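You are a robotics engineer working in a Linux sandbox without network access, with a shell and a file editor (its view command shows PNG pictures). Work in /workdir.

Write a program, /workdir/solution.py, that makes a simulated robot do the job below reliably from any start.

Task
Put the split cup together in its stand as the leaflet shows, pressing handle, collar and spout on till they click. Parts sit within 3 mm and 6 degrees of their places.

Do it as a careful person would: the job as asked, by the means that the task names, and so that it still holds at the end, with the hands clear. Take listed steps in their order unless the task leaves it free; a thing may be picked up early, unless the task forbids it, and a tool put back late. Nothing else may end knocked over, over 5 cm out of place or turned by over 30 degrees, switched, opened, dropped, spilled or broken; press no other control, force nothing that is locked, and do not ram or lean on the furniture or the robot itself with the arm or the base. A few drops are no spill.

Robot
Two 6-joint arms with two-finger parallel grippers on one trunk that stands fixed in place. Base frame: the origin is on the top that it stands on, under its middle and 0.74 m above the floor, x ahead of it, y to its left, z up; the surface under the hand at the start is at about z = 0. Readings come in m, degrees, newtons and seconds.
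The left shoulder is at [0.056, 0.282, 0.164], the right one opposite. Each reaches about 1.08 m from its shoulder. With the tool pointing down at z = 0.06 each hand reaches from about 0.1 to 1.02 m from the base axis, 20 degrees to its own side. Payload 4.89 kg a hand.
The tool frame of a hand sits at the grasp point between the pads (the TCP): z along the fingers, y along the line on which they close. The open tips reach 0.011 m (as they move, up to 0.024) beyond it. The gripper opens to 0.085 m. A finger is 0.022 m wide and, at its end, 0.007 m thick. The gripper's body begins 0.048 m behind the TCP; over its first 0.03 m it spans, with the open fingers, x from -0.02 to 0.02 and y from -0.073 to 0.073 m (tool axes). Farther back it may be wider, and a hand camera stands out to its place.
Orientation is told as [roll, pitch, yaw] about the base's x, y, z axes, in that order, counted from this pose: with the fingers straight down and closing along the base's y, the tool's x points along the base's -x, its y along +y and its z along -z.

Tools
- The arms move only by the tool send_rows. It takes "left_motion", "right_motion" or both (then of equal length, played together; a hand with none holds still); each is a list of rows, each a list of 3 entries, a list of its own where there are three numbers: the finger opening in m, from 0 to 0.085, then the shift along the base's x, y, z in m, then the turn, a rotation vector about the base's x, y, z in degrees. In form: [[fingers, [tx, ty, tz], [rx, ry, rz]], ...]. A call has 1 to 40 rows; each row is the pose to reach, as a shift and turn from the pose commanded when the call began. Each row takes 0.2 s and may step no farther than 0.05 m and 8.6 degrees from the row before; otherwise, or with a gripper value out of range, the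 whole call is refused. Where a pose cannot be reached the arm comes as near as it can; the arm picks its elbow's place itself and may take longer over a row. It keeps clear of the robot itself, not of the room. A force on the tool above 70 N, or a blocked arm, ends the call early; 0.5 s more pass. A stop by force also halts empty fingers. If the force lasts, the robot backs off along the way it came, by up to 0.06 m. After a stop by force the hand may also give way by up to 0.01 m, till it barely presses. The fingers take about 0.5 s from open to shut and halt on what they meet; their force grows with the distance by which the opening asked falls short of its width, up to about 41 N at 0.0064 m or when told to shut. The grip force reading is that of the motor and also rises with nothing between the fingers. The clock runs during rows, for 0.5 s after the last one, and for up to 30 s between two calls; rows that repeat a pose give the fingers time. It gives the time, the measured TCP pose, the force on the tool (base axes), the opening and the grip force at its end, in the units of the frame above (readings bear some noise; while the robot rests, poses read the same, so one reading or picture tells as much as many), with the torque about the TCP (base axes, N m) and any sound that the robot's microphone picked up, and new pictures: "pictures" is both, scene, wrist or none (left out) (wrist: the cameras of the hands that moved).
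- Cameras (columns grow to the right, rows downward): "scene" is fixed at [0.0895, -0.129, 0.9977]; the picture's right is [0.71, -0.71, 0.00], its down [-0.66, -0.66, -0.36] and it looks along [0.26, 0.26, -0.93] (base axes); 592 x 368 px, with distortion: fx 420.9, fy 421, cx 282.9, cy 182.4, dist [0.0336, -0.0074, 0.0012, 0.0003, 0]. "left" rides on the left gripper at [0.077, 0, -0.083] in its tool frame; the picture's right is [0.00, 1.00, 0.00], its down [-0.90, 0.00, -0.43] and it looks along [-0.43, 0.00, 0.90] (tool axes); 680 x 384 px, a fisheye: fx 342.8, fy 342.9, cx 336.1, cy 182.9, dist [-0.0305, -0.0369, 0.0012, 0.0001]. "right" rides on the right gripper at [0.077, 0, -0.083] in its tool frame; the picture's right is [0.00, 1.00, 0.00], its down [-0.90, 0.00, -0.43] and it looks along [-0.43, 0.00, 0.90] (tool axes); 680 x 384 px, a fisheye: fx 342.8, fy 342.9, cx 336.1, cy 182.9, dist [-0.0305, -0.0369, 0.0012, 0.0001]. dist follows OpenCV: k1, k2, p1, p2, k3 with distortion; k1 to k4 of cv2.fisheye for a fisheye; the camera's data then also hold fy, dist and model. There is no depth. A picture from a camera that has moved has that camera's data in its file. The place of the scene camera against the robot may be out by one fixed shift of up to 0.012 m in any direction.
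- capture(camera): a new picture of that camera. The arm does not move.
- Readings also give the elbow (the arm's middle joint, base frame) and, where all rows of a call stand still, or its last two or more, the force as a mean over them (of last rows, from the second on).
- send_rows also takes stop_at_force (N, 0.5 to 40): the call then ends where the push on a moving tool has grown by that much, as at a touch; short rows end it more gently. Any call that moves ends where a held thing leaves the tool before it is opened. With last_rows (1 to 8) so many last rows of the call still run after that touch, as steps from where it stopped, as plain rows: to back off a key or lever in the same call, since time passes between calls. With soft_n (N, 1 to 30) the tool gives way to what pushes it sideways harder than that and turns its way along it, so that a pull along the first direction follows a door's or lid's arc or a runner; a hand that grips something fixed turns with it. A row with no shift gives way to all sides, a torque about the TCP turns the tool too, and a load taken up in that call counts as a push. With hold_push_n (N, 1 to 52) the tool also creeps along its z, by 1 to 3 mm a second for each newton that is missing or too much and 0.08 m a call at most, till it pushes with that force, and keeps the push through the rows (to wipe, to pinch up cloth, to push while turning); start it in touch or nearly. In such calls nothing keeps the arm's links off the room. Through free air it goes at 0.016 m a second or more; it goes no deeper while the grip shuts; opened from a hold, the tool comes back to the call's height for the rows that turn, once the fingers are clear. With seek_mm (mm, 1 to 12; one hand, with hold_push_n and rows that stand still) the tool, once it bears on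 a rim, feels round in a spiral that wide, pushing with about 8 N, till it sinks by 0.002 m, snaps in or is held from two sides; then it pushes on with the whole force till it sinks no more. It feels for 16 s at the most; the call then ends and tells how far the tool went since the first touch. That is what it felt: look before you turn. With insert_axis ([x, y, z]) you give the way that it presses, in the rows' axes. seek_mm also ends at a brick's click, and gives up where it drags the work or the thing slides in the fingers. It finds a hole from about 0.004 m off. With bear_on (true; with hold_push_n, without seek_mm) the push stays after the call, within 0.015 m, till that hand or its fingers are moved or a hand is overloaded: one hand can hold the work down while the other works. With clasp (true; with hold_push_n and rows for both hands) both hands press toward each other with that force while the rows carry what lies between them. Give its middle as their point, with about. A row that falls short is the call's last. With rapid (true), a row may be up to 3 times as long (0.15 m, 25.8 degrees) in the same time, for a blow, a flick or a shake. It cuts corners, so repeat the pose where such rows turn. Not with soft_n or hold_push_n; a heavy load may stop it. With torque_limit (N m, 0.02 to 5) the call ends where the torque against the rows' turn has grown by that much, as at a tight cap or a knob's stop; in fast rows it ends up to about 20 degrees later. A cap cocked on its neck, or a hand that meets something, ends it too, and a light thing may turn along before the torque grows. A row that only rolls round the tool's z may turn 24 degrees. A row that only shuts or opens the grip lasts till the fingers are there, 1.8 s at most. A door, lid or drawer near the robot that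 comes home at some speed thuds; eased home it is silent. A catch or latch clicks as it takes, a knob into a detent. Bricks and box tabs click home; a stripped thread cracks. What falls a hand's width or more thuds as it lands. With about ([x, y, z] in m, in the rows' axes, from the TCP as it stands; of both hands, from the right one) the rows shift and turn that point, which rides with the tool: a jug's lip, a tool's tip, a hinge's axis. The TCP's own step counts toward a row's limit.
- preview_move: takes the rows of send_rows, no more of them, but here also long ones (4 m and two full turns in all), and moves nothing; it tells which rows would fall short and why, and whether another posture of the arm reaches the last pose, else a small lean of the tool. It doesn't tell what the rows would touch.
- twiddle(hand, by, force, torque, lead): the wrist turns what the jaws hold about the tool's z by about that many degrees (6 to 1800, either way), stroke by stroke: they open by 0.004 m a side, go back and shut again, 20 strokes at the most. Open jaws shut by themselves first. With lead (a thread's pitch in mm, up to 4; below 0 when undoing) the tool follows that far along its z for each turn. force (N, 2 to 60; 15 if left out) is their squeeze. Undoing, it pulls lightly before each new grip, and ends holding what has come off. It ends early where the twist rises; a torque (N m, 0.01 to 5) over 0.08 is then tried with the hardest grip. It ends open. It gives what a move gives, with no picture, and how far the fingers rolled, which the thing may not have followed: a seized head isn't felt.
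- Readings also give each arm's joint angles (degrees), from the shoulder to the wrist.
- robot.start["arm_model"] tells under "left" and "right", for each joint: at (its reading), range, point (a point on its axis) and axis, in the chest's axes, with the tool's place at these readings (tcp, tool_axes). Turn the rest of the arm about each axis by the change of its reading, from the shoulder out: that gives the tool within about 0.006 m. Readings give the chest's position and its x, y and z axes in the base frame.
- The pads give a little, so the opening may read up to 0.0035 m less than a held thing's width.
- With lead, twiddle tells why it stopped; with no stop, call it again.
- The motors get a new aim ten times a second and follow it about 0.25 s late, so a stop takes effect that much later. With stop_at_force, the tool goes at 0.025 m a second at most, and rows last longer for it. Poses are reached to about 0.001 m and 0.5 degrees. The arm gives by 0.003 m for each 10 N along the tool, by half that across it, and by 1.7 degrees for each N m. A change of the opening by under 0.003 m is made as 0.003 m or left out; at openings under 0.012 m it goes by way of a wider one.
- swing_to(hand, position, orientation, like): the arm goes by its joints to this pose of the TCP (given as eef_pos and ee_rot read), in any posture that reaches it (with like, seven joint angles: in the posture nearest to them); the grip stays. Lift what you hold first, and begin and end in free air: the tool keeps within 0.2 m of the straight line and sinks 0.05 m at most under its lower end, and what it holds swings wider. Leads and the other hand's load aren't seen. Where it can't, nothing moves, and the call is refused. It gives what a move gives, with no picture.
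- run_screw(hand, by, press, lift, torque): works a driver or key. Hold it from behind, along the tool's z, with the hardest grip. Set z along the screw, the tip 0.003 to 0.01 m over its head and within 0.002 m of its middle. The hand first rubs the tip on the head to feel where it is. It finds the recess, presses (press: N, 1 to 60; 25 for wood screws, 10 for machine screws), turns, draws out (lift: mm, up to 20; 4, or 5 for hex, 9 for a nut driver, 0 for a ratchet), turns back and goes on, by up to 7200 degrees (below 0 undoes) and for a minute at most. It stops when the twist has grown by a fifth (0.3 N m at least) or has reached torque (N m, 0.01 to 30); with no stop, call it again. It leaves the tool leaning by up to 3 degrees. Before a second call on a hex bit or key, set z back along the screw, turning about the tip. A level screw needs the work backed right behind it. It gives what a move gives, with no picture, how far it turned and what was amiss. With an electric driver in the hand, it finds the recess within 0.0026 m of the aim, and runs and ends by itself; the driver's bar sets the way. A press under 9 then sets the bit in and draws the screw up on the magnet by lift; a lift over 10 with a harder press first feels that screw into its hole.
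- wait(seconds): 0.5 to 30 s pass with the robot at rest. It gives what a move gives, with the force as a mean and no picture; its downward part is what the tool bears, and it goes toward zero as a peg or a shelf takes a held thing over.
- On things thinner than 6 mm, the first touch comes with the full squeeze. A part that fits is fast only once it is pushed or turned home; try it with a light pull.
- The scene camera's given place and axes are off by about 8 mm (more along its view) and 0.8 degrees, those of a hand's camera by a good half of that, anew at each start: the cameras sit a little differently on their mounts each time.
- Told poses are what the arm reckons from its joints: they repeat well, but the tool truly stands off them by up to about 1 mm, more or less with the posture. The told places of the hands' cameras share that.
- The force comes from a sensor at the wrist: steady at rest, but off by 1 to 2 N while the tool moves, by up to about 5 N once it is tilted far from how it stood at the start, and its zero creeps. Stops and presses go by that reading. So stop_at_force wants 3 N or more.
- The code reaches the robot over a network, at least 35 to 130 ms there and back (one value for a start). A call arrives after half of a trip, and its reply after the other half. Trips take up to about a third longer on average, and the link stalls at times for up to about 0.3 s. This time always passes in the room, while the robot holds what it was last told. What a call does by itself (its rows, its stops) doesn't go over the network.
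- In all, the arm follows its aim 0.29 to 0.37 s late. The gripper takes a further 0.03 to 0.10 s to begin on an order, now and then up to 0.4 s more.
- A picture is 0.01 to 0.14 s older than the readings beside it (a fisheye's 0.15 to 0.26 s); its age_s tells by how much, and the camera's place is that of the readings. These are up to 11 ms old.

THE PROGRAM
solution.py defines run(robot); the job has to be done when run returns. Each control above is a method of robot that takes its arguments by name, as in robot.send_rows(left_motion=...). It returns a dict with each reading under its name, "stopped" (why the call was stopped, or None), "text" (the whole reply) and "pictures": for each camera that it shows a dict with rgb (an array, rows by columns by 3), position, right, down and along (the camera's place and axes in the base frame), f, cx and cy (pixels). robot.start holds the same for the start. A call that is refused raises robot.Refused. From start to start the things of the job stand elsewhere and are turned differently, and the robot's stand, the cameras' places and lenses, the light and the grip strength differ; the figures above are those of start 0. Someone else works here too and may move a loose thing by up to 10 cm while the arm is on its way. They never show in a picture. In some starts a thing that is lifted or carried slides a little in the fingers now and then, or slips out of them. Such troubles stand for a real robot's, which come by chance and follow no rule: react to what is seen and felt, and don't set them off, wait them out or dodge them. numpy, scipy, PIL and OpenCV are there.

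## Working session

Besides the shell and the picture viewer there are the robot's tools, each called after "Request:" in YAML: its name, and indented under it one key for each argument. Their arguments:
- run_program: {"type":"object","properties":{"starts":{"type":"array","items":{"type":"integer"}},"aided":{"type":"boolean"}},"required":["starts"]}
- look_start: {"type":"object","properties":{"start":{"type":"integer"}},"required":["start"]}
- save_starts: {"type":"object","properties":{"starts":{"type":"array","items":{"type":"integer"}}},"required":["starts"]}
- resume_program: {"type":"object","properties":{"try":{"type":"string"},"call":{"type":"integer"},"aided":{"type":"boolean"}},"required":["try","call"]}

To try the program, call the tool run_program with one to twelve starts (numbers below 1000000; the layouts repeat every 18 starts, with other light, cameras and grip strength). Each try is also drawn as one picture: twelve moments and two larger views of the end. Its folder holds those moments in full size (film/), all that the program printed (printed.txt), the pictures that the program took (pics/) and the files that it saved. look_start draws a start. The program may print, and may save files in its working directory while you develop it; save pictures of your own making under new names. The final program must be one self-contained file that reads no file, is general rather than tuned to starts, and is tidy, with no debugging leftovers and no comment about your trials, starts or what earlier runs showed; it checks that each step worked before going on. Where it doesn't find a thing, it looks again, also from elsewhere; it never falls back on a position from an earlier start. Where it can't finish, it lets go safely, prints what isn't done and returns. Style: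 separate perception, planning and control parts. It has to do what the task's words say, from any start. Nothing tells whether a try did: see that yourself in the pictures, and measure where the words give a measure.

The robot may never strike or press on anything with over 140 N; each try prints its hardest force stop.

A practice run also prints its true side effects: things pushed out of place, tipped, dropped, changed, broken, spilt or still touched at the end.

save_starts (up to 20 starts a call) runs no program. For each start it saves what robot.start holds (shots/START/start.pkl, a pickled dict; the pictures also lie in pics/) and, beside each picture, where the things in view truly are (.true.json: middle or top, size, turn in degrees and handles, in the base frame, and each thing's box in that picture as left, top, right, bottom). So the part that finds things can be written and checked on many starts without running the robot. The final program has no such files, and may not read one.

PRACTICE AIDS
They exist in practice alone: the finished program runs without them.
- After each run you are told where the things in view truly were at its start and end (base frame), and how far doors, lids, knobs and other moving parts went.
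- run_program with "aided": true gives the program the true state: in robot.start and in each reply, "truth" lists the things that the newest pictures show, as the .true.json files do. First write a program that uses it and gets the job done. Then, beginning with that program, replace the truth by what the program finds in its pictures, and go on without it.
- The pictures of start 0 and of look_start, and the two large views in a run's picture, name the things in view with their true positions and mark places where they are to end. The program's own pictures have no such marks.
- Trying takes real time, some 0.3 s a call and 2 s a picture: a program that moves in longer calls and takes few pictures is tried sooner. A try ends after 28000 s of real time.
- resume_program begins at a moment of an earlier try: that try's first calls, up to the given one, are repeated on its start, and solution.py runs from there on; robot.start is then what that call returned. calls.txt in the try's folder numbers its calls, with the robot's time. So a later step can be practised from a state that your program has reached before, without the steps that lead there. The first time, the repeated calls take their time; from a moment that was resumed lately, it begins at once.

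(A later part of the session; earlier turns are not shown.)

```bash
cd /workdir && ls && wc -l src/*.py && awk 'length>120 {print FILENAME": "FNR}' src/*.py
```

```text
dev
pics
runs
shots
solution.py
src
start0
   233 src/00_head.py
   131 src/10_shapes.py
   288 src/20_vision.py
   213 src/30_search.py
   115 src/40_scene.py
    92 src/50_arm.py
   165 src/55_grasps.py
   354 src/60_planner.py
   153 src/70_control.py
   409 src/80_job.py
  2153 total
src/60_planner.py: 180
```

```bash
cd /workdir && cat src/00_head.py src/10_shapes.py src/20_vision.py
```

```text
"""Puts the split cup together in its stand, in the order of the leaflet.

Perception fits models of the parts to the pictures of the two hand cameras. Planning picks grasps, viewpoints and
routes that keep clear of what was seen. Control turns them into rows and reads forces and sounds. The job ties
them together: each part is found, picked, measured in the hand, felt into its seat, pressed home and checked.
"""
import contextlib
import functools
import itertools
from collections import Counter, defaultdict
from dataclasses import dataclass, replace

import cv2
import numpy as np
from scipy.linalg import block_diag
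from scipy.spatial import ConvexHull
from scipy.spatial.distance import cdist
from scipy.spatial.transform import Rotation

MM = 1e-3
DEG = np.pi / 180
X, Y, Z = np.eye(3)


# ======================================================================================
# Geometry: poses are 4 x 4 matrices, lengths are in m and angles in degrees
# ======================================================================================

def unit(v):
    v = np.asarray(v, float)
    return v / np.maximum(np.linalg.norm(v, axis=-1, keepdims=True), 1e-12)


def pose_of(position=(0, 0, 0), axes=None):
    pose = np.eye(4)
    pose[:3, 3] = position
    if axes is not None:
        pose[:3, :3] = axes
    return pose


def shift(x=0.0, y=0.0, z=0.0):
    return pose_of((x, y, z))


def turn(axis, angle):
    return pose_of(axes=Rotation.from_rotvec(unit(axis) * angle * DEG).as_matrix())


def inverse(pose):
    return pose_of(-pose[:3, :3].T @ pose[:3, 3], pose[:3, :3].T)


def carry(pose, points):
    return np.asarray(points, float) @ pose[:3, :3].T + pose[:3, 3]


def moved(pose, by):
    """The pose shifted in base axes."""
    return pose_of(by) @ pose


def twist_pose(twist):
    return pose_of(twist[3:], Rotation.from_rotvec(twist[:3]).as_matrix())


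def pose_twist(pose):
    return np.r_[Rotation.from_matrix(pose[:3, :3]).as_rotvec(), pose[:3, 3]]


def apart(a, b):
    """Distance and angle between two poses."""
    twist = pose_twist(inverse(a) @ b)
    return np.linalg.norm(twist[3:]), np.linalg.norm(twist[:3]) / DEG


def angle_between(a, b):
    return np.arccos(np.clip(unit(a) @ unit(b), -1, 1)) / DEG


def heading(v):
    return np.arctan2(v[1], v[0]) / DEG


def wrap(angle):
    return (angle + 180) % 360 - 180


def between(a, b, part):
    """The pose that lies this part of the way from a to b."""
    spin = Rotation.from_matrix(b[:3, :3] @ a[:3, :3].T).as_rotvec()
    return pose_of(a[:3, 3] + part * (b[:3, 3] - a[:3, 3]),
                   Rotation.from_rotvec(spin * part).as_matrix() @ a[:3, :3])


def box(x0, x1, y0, y1, z0, z1):
    """Corners of a box given in mm."""
    return np.array(list(itertools.product((x0, x1), (y0, y1), (z0, z1)))) * MM


def rounded_box(x0, x1, y0, y1, z0, z1, radius):
    core = box(x0 + radius, x1 - radius, y0 + radius, y1 - radius, z0 + radius, z1 - radius)
    sides = np.sign(core - core.mean(0))
    arc = [np.roll([np.cos(a), np.sin(a), 0], k) for k in range(3) for a in np.arange(3) * np.pi / 6]
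    return (core[:, None] + sides[:, None] * np.array(arc) * radius * MM).reshape(-1, 3)


def drum(radius, z0, z1, sides=48):
    """Corners of an upright cylinder given in mm."""
    a = np.arange(sides) * 2 * np.pi / sides
    radius = radius * 2 / (1 + np.cos(np.pi / sides))
    return np.array([[radius * np.cos(t), radius * np.sin(t), z] for z in (z0, z1) for t in a]) * MM


class Hull:
    """A convex solid, with points sampled along its edges."""

    def __init__(self, corners, spacing=2.5 * MM):
        self.corners = corners
        planes = ConvexHull(corners).equations
        on = np.abs(corners @ planes[:, :3].T + planes[:, 3]) < 1e-7
        on, first = np.unique(on, axis=1, return_index=True)
        self.normals, self.offsets = planes[first, :3], planes[first, 3]
        i, j = np.nonzero(np.triu(on.astype(int) @ on.T >= 2, 1))
        spans = corners[j] - corners[i]
        counts = (np.linalg.norm(spans, axis=1) / spacing + 0.27).astype(int)
        edge = np.repeat(np.arange(len(i)), counts)
        rank = np.arange(len(edge)) - (np.cumsum(counts) - counts)[edge]
        self.points = corners[i][edge] + spans[edge] * ((rank + 1) / (counts[edge] + 1))[:, None]
        self.tangents = unit(spans)[edge]
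        self.faces = self.normals[np.argsort(~(on[i] & on[j]), axis=1)[:, :2]][edge]
        self.sharp = np.sum(self.faces[:, 0] * self.faces[:, 1], 1) < 0.8

    def span(self, eye, rays):
        """Where rays enter and leave the solid, and through which faces."""
        slope = rays @ self.normals.T
        slope[np.abs(slope) < 1e-9] = 1e-9
        t = -(self.normals @ eye + self.offsets) / slope
        enter, leave = np.where(slope < 0, t, -np.inf), np.where(slope > 0, t, np.inf)
        return enter.max(1), leave.min(1), self.normals[enter.argmax(1)], self.normals[leave.argmin(1)]

    def distance(self, points):
        """About how far points lie outside; below zero inside."""
        nearest, first = points, None
        for _ in range(3):
            beyond = nearest @ self.normals.T + self.offsets
            face, most = beyond.argmax(1), beyond.max(1)
            nearest = nearest - np.maximum(most, 0)[:, None] * self.normals[face]
            first = most if first is None else first
        return np.where(first > 0, np.linalg.norm(points - nearest, axis=1), first)


class Solid:
    """A convex solid of one colour, less a convex hollow. Only traced solids are fitted to pictures."""

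    def __init__(self, corners, colour, hollow=None, traced=True):
        self.hull, self.colour, self.traced = Hull(corners), colour, traced
        self.hollow = None if hollow is None else Hull(hollow)
        self.middle = corners.mean(0)
        self.reach = np.linalg.norm(corners - self.middle, axis=1).max()
        self.low, self.high = corners.min(0), corners.max(0)
        if hollow is not None:
            outer, inner = (np.column_stack([h.normals, h.offsets]) for h in (self.hull, self.hollow))
            self.walls = inner[np.abs(inner[:, None] - outer).max(2).min(1) > 1e-6]

    def distance(self, points):
        distance = self.hull.distance(points)
        if self.hollow is None:
            return distance
        return np.maximum(distance, -(points @ self.walls[:, :3].T + self.walls[:, 3]).max(1))

    def cast(self, eye, rays):
        """Depth and surface normal where rays first meet the solid."""
        enter, leave, face, _ = self.hull.span(eye, rays)
        if self.hollow is not None:
            opens, closes, _, wall = self.hollow.span(eye, rays)
            inside = (opens < enter + 1e-6) & (closes > enter)
            enter = np.where(inside, closes, enter)
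            face[inside] = -wall[inside]
        return np.where((enter < leave - 1e-6) & (enter > 0), enter, np.inf), face


class Shape:
    """A rigid part made of solids; the first gives it its colour."""

    def __init__(self, *solids):
        self.solids = solids
        self.corners = np.vstack([s.hull.corners for s in solids])
        self.low, self.high = self.corners.min(0), self.corners.max(0)
        self.middle, self.colour = (self.low + self.high) / 2, solids[0].colour
        self.radius = np.linalg.norm(self.corners - self.middle, axis=1).max()
        self.balls = np.array([s.middle for s in solids]), np.array([s.reach for s in solids])
        hulls = [h for s in solids if s.traced for h in (s.hull, s.hollow) if h is not None]
        self.points, self.tangents, self.faces, self.sharp = (
            np.concatenate([getattr(h, key) for h in hulls]) if hulls else None
            for key in ("points", "tangents", "faces", "sharp"))

    def skin(self):
        """Points spread over the edges, at most one in each 3 mm cell."""
        hulls = [h for s in self.solids for h in (s.hull, s.hollow) if h is not None]
        points = np.vstack([self.corners, *[h.points for h in hulls]])
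        return points[np.unique(np.round(points / (3 * MM)), axis=0, return_index=True)[1]]

    def flesh(self):
        """Points spread through the traced solids, more of them in the larger ones."""
        random, points = np.random.default_rng(0), []
        for solid in (s for s in self.solids if s.traced):
            inner = random.uniform(solid.low, solid.high, (2000, 3))
            points.append(inner[solid.distance(inner) < -0.9 * MM][:int(solid.reach / (0.5 * MM))])
        return random.permutation(np.vstack(points))

    def edges_from(self, eye):
        """Indices of the edge points that can show as a crease or an outline from there."""
        facing = np.einsum("nfk,nk->nf", self.faces, self.points - eye) < 0
        return np.flatnonzero(self.sharp | (facing[:, 0] != facing[:, 1]))

    def solids_along(self, eye, rays):
        """The solids that some rays may meet, each with the indices of those rays."""
        offsets = self.balls[0] - eye
        near = (np.sum(offsets ** 2, 1) - self.balls[1] ** 2)[:, None] < (offsets @ rays.T) ** 2
        return [(self.solids[k], np.flatnonzero(near[k])) for k in np.flatnonzero(near.any(1))]

    def clearance(self, points, radii, horizon):
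        """The least distance from balls at these points, if it is under the horizon."""
        near = np.maximum(self.low - points, points - self.high).max(1) < radii + horizon
        points, radii, least = points[near], radii[near], horizon
        for solid in self.solids if len(points) else ():
            near = np.maximum(solid.low - points, points - solid.high).max(1) < radii + least
            if near.any():
                least = min(least, (solid.distance(points[near]) - radii[near]).min())
        return least


# ======================================================================================
# The kit and the gripper. Each part's frame has z up as it is when assembled; the x of
# stand and cup points to the handle. Numbers are in mm.
# ======================================================================================

def spun(corners, angle):
    return carry(turn(Z, angle), corners)


def trough(back, tip, floor):
    """The spout's tapered, rising channel, by its half widths and its floor's height at the back."""
    return np.array([[x, side * half, z + rise] for x, half, rise in ((14.5, back, 0), (-33.4, tip, 4.1))
                     for side in (-1, 1) for z in (floor, 65.5)]) * MM


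def ribs():
    return [Solid(spun(box(inner, np.sqrt(41.5 ** 2 - y ** 2), y - 1, y + 1, 3, 77), angle), "white", traced=False)
            for groove, inner in ((0, 33.5), (13, 30.5), (-13, 30.5), (26, 22), (-26, 22))
            for y in (groove - 3.1, groove + 3.1) for angle in (0, 180)]


def divider(length, colour):
    return Shape(Solid(box(-length / 2, length / 2, -1.5, 1.5, 0, 75), colour))


SHAPES = {
    "stand": Shape(
        Solid(rounded_box(-80, 80, -65, 65, -14, 0, 4), "grey"),
        *[Solid(spun(box(44, 52, -13, 13, 0, 20), a), "grey", traced=False) for a in (45, 135, 225, 315)],
        *[Solid(box(48, 66, y - 2.5, y + 2.5, 0, 14), "teal") for y in (-6, 6)]),
    "cup": Shape(
        Solid(drum(43.2, 0, 80), "white", drum(40, 3, 80)),
        Solid(box(48, 64, -10, 10, 32, 60), "white", box(50.3, 61.9, -8, 8, 35, 60)),
        Solid(box(-64, -48, -8, 8, 32, 60), "white", box(-61.9, -50.3, -6, 6, 35, 60)),
        *[Solid(spun(box(42, 48, -4, 4, 32, 60), a), "white", traced=False) for a in (0, 180)],
        Solid(box(43, 63, -3, 3, 0.5, 32), "teal"),
        *ribs()),
    "long divider": divider(78, "pink"),
    "medium divider": divider(73, "lime"),
    "short divider": divider(56, "orange"),
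    "handle": Shape(
        Solid(rounded_box(-11, 52, -9, 9, 24, 34, 2.2), "teal"),
        Solid(rounded_box(37.2, 51.7, -8.6, 8.6, -21.7, 26, 3.5), "teal"),
        Solid(box(-4.6, 4.6, -6.4, 6.4, 0.3, 24), "teal")),
    "collar": Shape(
        Solid(drum(47.9, 8, 16), "teal", drum(34.6, 8, 16)),
        Solid(drum(47.9, 0, 8), "teal", drum(45, 0, 8))),
    "spout": Shape(
        Solid(trough(19, 9, 52.5), "teal", trough(16, 6, 55.5)),
        Solid(box(-7, 7, -7.7, 7.7, 24, 52), "teal"),
        Solid(box(-4.5, 4.5, -4.5, 4.5, 0, 24), "teal")),
    "lid": Shape(
        Solid(drum(39.1, 7, 10), "white"),
        Solid(drum(34, 0, 7), "white", traced=False),
        Solid(drum(8.8, 10, 24.4, 20), "grey"),
        Solid(drum(11.7, 24.4, 31.5, 24), "grey")),
}

BOARD_THICKNESS, STAND_HEIGHT = 9 * MM, 14 * MM
RACKS = ((200, -60), (200, 30), (200, 120), (330, -15), (330, 75))

# The board with its holders, in the frame of the stand that is fixed on it.
SHAPES["board"] = Shape(
    Solid(box(-440, 440, -140, 200, -23, -14), "wood", traced=False),
    *[Solid(box(x - 22, x + 22, y - 10, y + 10, -14, 1), "wood", box(x - 22, x + 22, y - 2.2, y + 2.2, -14, 1), False)
      for x, y in RACKS],
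    Solid(box(-309, -291, 96, 114, -14, 42), "wood", box(-305.5, -294.5, 99.5, 110.5, 18, 42), False),
    Solid(box(-352, -336, -50, -30, -14, 42), "wood", traced=False),
    Solid(drum(42, -14, -6, 24) + 140 * MM * Y, "wood", drum(35, -14, -6, 24) + 140 * MM * Y, False))

# What bounds the working space round the board: the table, the leaflet, two walls and a sill.
SHAPES["room"] = Shape(*[Solid(corners, "room", traced=False) for corners in (
    box(-900, 900, -600, 600, -60, -23),
    np.array([[x, y, z] for x in (-300, 300) for y, z in ((198, -23), (335, 252), (430, 252), (430, -23))]) * MM,
    box(-900, 900, 400, 500, -23, 1200),
    box(605, 700, -600, 500, -23, 1200),
    box(-900, -265, 330, 430, 85, 140))])

# The bracket and pole that carry the scene camera, in the base frame.
SHAPES["mast"] = Shape(*[Solid(corners, "room", traced=False) for corners in (
    box(-130, 75, -55, 55, 0, 140),
    np.vstack([box(-20, 20, -20, 20, 117, 118), box(-180, -140, -20, 20, 699, 700)]))])


def resting(kind, down, period=360, level=BOARD_THICKNESS):
    """The part's pose at rest with this direction of its own downward, and the turn after which it looks the same."""
    pose = pose_of(axes=Rotation.align_vectors([-Z], [unit(down)])[0].as_matrix())
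    return shift(z=level - carry(pose, SHAPES[kind].corners)[:, 2].min()) @ pose, period


RESTS = {
    "stand": [resting("stand", -Z)],
    "cup": [resting("cup", -Z)],
    **{kind: [resting(kind, -Z, 180), resting(kind, Y, 180)]
       for kind in ("long divider", "medium divider", "short divider")},
    "handle": [resting("handle", Y), resting("handle", -Y)],
    "collar": [resting("collar", -Z, 1)],
    "spout": [resting("spout", -Z, level=41 * MM)],
    "lid": [resting("lid", -Z, 1)],
}


def fingertip(gap):
    """How far the tips reach beyond the TCP at this opening."""
    return np.sqrt(0.0575 ** 2 - (gap / 2 - 0.0057) ** 2) - 0.033


@functools.lru_cache(maxsize=None)
def gripper_at(millimetres):
    h, tip = millimetres / 2, fingertip(millimetres * MM) / MM
< truncated lines 346-350 >
...3.5, h + 28, tip - 55),
         (13.5, h + 2, tip - 49), (13.5, h + 2, tip - 39)],
        [(19.5, h + 2, tip - 43), (19.5, h + 8, tip - 38.5), (19.5, h + 13, tip - 45), (19.5, 19, -82), (19.5, 7, -80)],
        [(14, h + 19, tip - 52), (14, h + 31, tip - 46), (14, crank_y + 7, crank_z + 2), (14, crank_y + 3, crank_z - 7),
         (14, 30, -90), (14, crank_y - 6, crank_z)])
    pieces = [np.array(link) * MM * [1, side, 1] for link in links for side in (-1, 1)]
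    pieces = [np.vstack([piece, piece * [-1, 1, 1]]) for piece in pieces]
    pieces += [box(-15, 15, -25, 25, -105, -48), box(-15, 15, -43, 43, -105, -70), drum(38, -160, -103, 12),
               box(-57, -30, -18, 18, -121, -82), box(62, 99, -14, 14, -116, -81), box(36, 66, -6, 6, -127, -103)]
    return Shape(*[Solid(corners, "black", traced=False) for corners in pieces])


def gripper_shape(gap):
    """The gripper with its camera, in its tool frame."""
    return gripper_at(int(np.clip(round(gap / MM), 0, 85)))


# ======================================================================================
# Perception, part 1: pictures, and fitting the parts' edges to them
# ======================================================================================

WOOD = np.exp([0.15, 0.0, -0.28])
NEUTRAL = ("white", "grey")


def ramp(value, low, high):
    return np.clip((value - low) / (high - low), 0, 1)


def likeness(rgb, colour):
    """How well white-balanced pixels match a colour of the kit, from 0 to 1."""
    r, g, b = np.moveaxis(np.log(np.maximum(rgb, 0) + 6), -1, 0)
    red, blue = r - g, b - g
    if colour == "teal":
        return ramp(-red, 0.10, 0.28) * ramp(blue, -0.40, -0.22) * ramp(-blue, -0.36, -0.24)
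    if colour == "pink":
        return ramp(red, 0.25, 0.45) * ramp(blue + 0.35 * red, -0.05, 0.12)
    if colour == "lime":
        return ramp(-blue - 2.2 * np.abs(red), 0.2, 0.45)
    if colour == "orange":
        return np.maximum(ramp(red, 0.38, 0.52), ramp(red + 0.6 * blue, 0.07, 0.17)) * ramp(-blue - 0.3 * red, 0, 0.08)
    if colour not in NEUTRAL:
        return np.ones_like(red)
    neutral = ramp(blue - red, -0.36, -0.20) * ramp(red, -0.30, -0.16) * ramp(-red, -0.35, -0.2)
    if colour == "white":
        return neutral * ramp(g, np.log(45), np.log(75))
    return neutral * ramp(-g, -np.log(210), -np.log(170))


class Unknown:
    """A pose under estimation, with a prior; it is fixed while it has no spread."""

    def __init__(self, pose=None):
        self.pose = np.eye(4) if pose is None else pose.copy()
        self.prior = self.stiffness = None

    def expect(self, spread, frame=None, prior=None):
        """Sets the prior (by default the present pose) and its spread, in degrees and mm about the frame."""
        self.prior, self.stiffness = (self.pose if prior is None else prior).copy(), None
        if spread is not None:
            local = np.eye(4) if frame is None else inverse(frame) @ self.pose
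            axes = local[:3, :3]
            adjoint = np.block([[axes, np.zeros((3, 3))], [np.cross(local[:3, 3], axes.T).T, axes]])
            scaled = adjoint / (np.asarray(spread, float) * np.repeat([DEG, MM], 3))[:, None]
            self.stiffness = scaled.T @ scaled
        return self


class Body(Unknown):
    """A shape in the base frame or, while a hand holds it, in that hand's tool frame."""

    def __init__(self, kind, pose, hand=None, shape=None):
        super().__init__(pose)
        self.kind, self.hand, self.shape = kind, hand, shape or SHAPES[kind]
        self.support = self.evidence = self.fidelity = 0.0
        self.views, self.seat = [], None

    @property
    def middle(self):
        return carry(self.pose, self.shape.middle)

    def seen_in(self, view):
        return self.pose if self.hand is None else view.tools[self.hand] @ self.pose

    def expect_resting(self, tilt, yaw, across, height, prior=None):
        return self.expect((tilt, tilt, yaw, across, across, height), pose_of(self.middle), prior)


class Camera(Unknown):
    """A hand's camera: its pose in the tool frame, its lens and its colour cast."""

    def __init__(self, picture, hand, tool):
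        u, _, vt = np.linalg.svd(np.column_stack([picture[k] for k in ("right", "down", "along")]))
        super().__init__(inverse(tool) @ pose_of(picture["position"], u @ vt))
        self.hand, self.gain = hand, np.ones(3)
        self.focal = np.array([picture["f"], picture["fy"]])
        self.centre = np.array([picture["cx"], picture["cy"]])
        self.dist = np.asarray(picture["dist"], float)
        self.size = np.array(np.shape(picture["rgb"])[1::-1])

    def balance(self, rgb):
        """Sets the colour gains from a picture that mostly shows the wooden board."""
        logs = np.log(rgb[rgb.min(2) > 50] + 6.0)
        self.gain = WOOD / np.exp(np.median(logs - logs[:, 1:2], axis=0))

    def bend(self, theta):
        return theta * np.polyval(np.r_[self.dist[::-1], 1], theta ** 2)

    def pixels(self, points):
        off = np.maximum(np.hypot(points[..., 0], points[..., 1]), 1e-9)
        bent = self.bend(np.minimum(np.arctan2(off, points[..., 2]), 1.25))
        return self.centre + self.focal * points[..., :2] * (bent / off)[..., None]

    def rays(self, pixels):
        flat = (np.asarray(pixels, float) - self.centre) / self.focal
        bent = np.maximum(np.linalg.norm(flat, axis=-1), 1e-9)
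        table = np.linspace(0, 1.25, 400)
        theta = np.interp(bent, self.bend(table), table)
        return np.concatenate([flat * (np.sin(theta) / bent)[..., None], np.cos(theta)[..., None]], -1)


def cast(eye, rays, placed):
    """Depth, normal, colour and index of what the rays meet first among pairs of shape and pose."""
    depth, normal = np.full(len(rays), 9.0), np.zeros((len(rays), 3))
    colour, owner = np.full(len(rays), "", "U6"), np.full(len(rays), -1)
    for index, (shape, pose) in enumerate(placed):
        local_eye, local_rays = carry(inverse(pose), eye), rays @ pose[:3, :3]
        for solid, near in shape.solids_along(local_eye, local_rays):
            d, n = solid.cast(local_eye, local_rays[near])
            first = d < depth[near]
            hit = near[first]
            depth[hit], normal[hit], colour[hit], owner[hit] = d[first], n[first] @ pose[:3, :3].T, solid.colour, index
    return depth, normal, colour, owner


class View:
    """A hand camera's picture, with where both grippers were. The sway is the error in that arm's told pose."""

    def __init__(self, camera, rgb, tools, gaps):
        self.camera, self.tools, self.sway = camera, tools, Unknown()
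        self.rgb = (rgb * camera.gain).astype(np.float32)
        bright = (cv2.blur(self.rgb.max(2), (5, 5)) > 6).astype(np.uint8)
        self.lit = cv2.erode(bright, np.ones((7, 7), np.uint8), borderValue=0)
        self.grippers = [Body("gripper", np.eye(4), hand, gripper_shape(gaps[hand])) for hand in tools]

    @property
    def pose(self):
        return self.tools[self.camera.hand] @ self.camera.pose @ self.sway.pose

    @property
    def eye(self):
        return self.pose[:3, 3]

    def pixels(self, points):
        return self.camera.pixels(carry(inverse(self.pose), points))

    def rays(self, pixels):
        return self.camera.rays(pixels) @ self.pose[:3, :3].T

    def on_level(self, rays, height):
        return self.eye + rays * ((height - self.eye[2]) / np.minimum(rays[..., 2], -1e-3))[..., None]

    def cast(self, rays, bodies):
        return cast(self.eye, rays, [(body.shape, body.seen_in(self)) for body in bodies])


def sample(image, pixels, smooth=cv2.INTER_LINEAR):
    """The image's values at an array of pixels with two leading axes."""
    pixels = pixels.astype(np.float32)
    return cv2.remap(image, pixels[..., 0], pixels[..., 1], smooth)


@dataclass
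class Edges:
    """Edge points of a body that show in a view, and where the picture has them."""
    view: View
    body: Body
    index: np.ndarray
    pixels: np.ndarray
    across: np.ndarray
    colours: np.ndarray
    brighter: np.ndarray
    found: np.ndarray = None
    weight: np.ndarray = None

    def local(self):
        return carry(inverse(self.view.pose) @ self.body.seen_in(self.view), self.body.shape.points[self.index])

    def misfit(self):
        return np.sum((self.view.camera.pixels(self.local()) - self.found) * self.across, 1)

    def misses(self):
        """By how many pixels each point misses an edge in the picture."""
        return np.where(self.weight > 0.12, np.abs(self.misfit()), np.inf)


def visible_edges(view, body, bodies):
    """Keeps the edge points that nothing hides and whose two sides differ in colour, slope or depth."""
    pose, eye = body.seen_in(view), view.eye
    index = body.shape.edges_from(carry(inverse(pose), eye))
    points, tangents = carry(pose, body.shape.points[index]), body.shape.tangents[index] @ pose[:3, :3].T
    pixels = view.pixels(points)
    sideways = np.cross(tangents, unit(points - eye))
    keep = (sample(view.lit, pixels[None], cv2.INTER_NEAREST)[0] > 0) & (np.linalg.norm(sideways, axis=1) > 0.15)
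    index, points, tangents, pixels, sideways = (a[keep] for a in (index, points, tangents, pixels, unit(sideways)))
    if not len(index):
        return None
    distance = np.linalg.norm(points - eye, axis=1)
    step = sideways * (distance * 0.8 / view.camera.focal[0])[:, None]
    scene = [body] + [b for b in bodies if b is not body]
    depth, normal, colour, owner = (a.reshape(3, len(points), *a.shape[1:]) for a in
                                    view.cast(unit(np.vstack([points - step, points + step, points]) - eye), scene))
    unhidden = depth[2] > distance - 1.2 * MM
    depth, normal, colour, owner = depth[:2], normal[:2], colour[:2], owner[:2]
    hands = view.cast(unit(np.vstack([points - 3 * step, points + 3 * step]) - eye), view.grippers)[0].reshape(2, -1)
    level = np.abs(depth - distance) < 10 * MM
    differs = (colour[0] != colour[1]) | (np.sum(normal[0] * normal[1], 1) < 0.75) | ~level.all(0)
    keep = (unhidden & differs & ((owner == 0) & level).any(0) & (depth > distance - 10 * MM).all(0)
            & (hands > distance + 10 * MM).all(0))
    if not keep.any():
        return None
    along = unit(view.pixels(points + tangents * 0.1 * MM) - pixels)
    across = along[:, ::-1] * [1, -1]
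    across *= np.sign(np.sum(across * (view.pixels(points + step) - pixels), 1))[:, None]
    brighter = np.where(colour[0] == colour[1], normal[1, :, 2] - normal[0, :, 2], 0)
    return Edges(view, body, index[keep], pixels[keep], across[keep], colour[:, keep], brighter[keep])


def search_edges(edges, reach):
    """Looks across each edge point for the step in the picture that suits the colours on its two sides."""
    steps = np.arange(-reach - 3, reach + 3.1, 0.5)
    line = edges.pixels[:, None] + steps[:, None] * edges.across[:, None]
    along = (edges.across[:, ::-1] * [1, -1])[:, None]
    profile = np.mean([sample(edges.view.rgb, line + k * along, cv2.INTER_CUBIC) for k in (-1, 0, 1)], 0)
    change = profile[:, 8:-4] - profile[:, 4:-8]
    sides, steps = np.stack([profile[:, 2:-10], profile[:, 10:-2]]), steps[6:-6]
    size = np.linalg.norm(change, axis=2)
    contrast = size / (np.linalg.norm(sides.mean(0), axis=2) + 40)
    suits = np.ones_like(size)
    for colour in set(edges.colours.ravel()) - {"", "wood"}:
        match = likeness(sides, colour)
        has = (edges.colours == colour)[..., None]
        suits *= np.where(has, 0.1 + 0.9 * match, 1).prod(0)
        suits *= np.where(has[::-1] & ~has, 1 - (0.4 if colour in NEUTRAL else 0.7) * match, 1).prod(0)
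    suits *= np.where(change.sum(2) * edges.brighter[:, None] < -0.5 * size, 0.3, 1)
    peak = np.zeros_like(size, bool)
    peak[:, 1:-1] = (size[:, 1:-1] >= size[:, :-2]) & (size[:, 1:-1] > size[:, 2:])
    quality = peak * suits * contrast / (contrast + 0.12) * ramp(contrast, 0.02, 0.06)
    best = np.clip((quality * np.exp(-0.5 * (steps / reach) ** 2)).argmax(1), 1, len(steps) - 2)
    row = np.arange(len(best))
    low, top, high = size[row, best - 1], size[row, best], size[row, best + 1]
    offset = steps[best] + 0.25 * np.clip((high - low) / np.maximum(2 * top - low - high, 1e-6), -1, 1)
    edges.found = edges.pixels + offset[:, None] * edges.across
    edges.weight = quality[row, best]
    return edges


def adjust(traces, unknowns, tolerance):
    """One robust Gauss-Newton step on all unknown poses."""
    place = {id(u): slice(6 * k, 6 * k + 6) for k, u in enumerate(unknowns)}
    normal = block_diag(*[u.stiffness for u in unknowns])
    pull = -normal @ np.concatenate([pose_twist(inverse(u.prior) @ u.pose) for u in unknowns])
    for edges in traces:
        view, body, local = edges.view, edges.body, edges.local()
        misfits = np.sum((view.camera.pixels(local + 1e-6 * np.eye(4, 3)[:, None]) - edges.found) * edges.across, 2)
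        misfit, slope = misfits[3], (misfits[:3] - misfits[3]).T / 1e-6
        body_slope = slope @ (inverse(view.pose) @ body.seen_in(view))[:3, :3]
        by_camera = -np.hstack([np.cross(local, slope), slope])
        by_body = np.hstack([np.cross(body.shape.points[edges.index], body_slope), body_slope])
        jacobian = np.zeros((len(local), len(pull)))
        for unknown, block in ((body, by_body), (view.camera, by_camera), (view.sway, by_camera)):
            if id(unknown) in place:
                jacobian[:, place[id(unknown)]] = block
        weight = edges.weight / (1 + (misfit / tolerance) ** 2) ** 2 / max(tolerance, 1.0) ** 2
        normal += jacobian.T @ (jacobian * weight[:, None])
        pull -= jacobian.T @ (weight * misfit)
    step = np.linalg.solve(normal, pull)
    for unknown in unknowns:
        unknown.pose = unknown.pose @ twist_pose(step[place[id(unknown)]])


SWAY = (0.06, 0.06, 0.06, 0.4, 0.4, 0.4)
COARSE, FINE, SETTLED = (14, 10, 7, 5, 3, 2, 2), (7, 5, 3, 2, 2), (3, 2, 2)


def fit(views, bodies, others=(), reaches=FINE, loose=()):
    """Fits the bodies, and the loose cameras or sways, to the pictures. The other bodies only hide things.

    Each body is left with its evidence (edge points confirmed), its support (their share of those expected)
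    and its fidelity (the like share, counting each point by how closely it fits).
    """
    unknowns = [u for u in (*bodies, *loose) if u.stiffness is not None]
    traces = []
    for reach in reaches:
        traces = [visible_edges(view, body, [*bodies, *others]) for view in views for body in bodies]
        traces = [search_edges(edges, reach) for edges in traces if edges is not None]
        for tolerance in (reach, reach / 2, reach / 2.5) if unknowns else ():
            adjust(traces, unknowns, tolerance)
    for body in bodies:
        misses = np.concatenate([[np.inf], *[edges.misses() for edges in traces if edges.body is body]])
        body.evidence = np.sum(misses < 1.1)
        body.support, body.fidelity = body.evidence / len(misses), np.mean(np.exp(-misses ** 2))
    return traces
```

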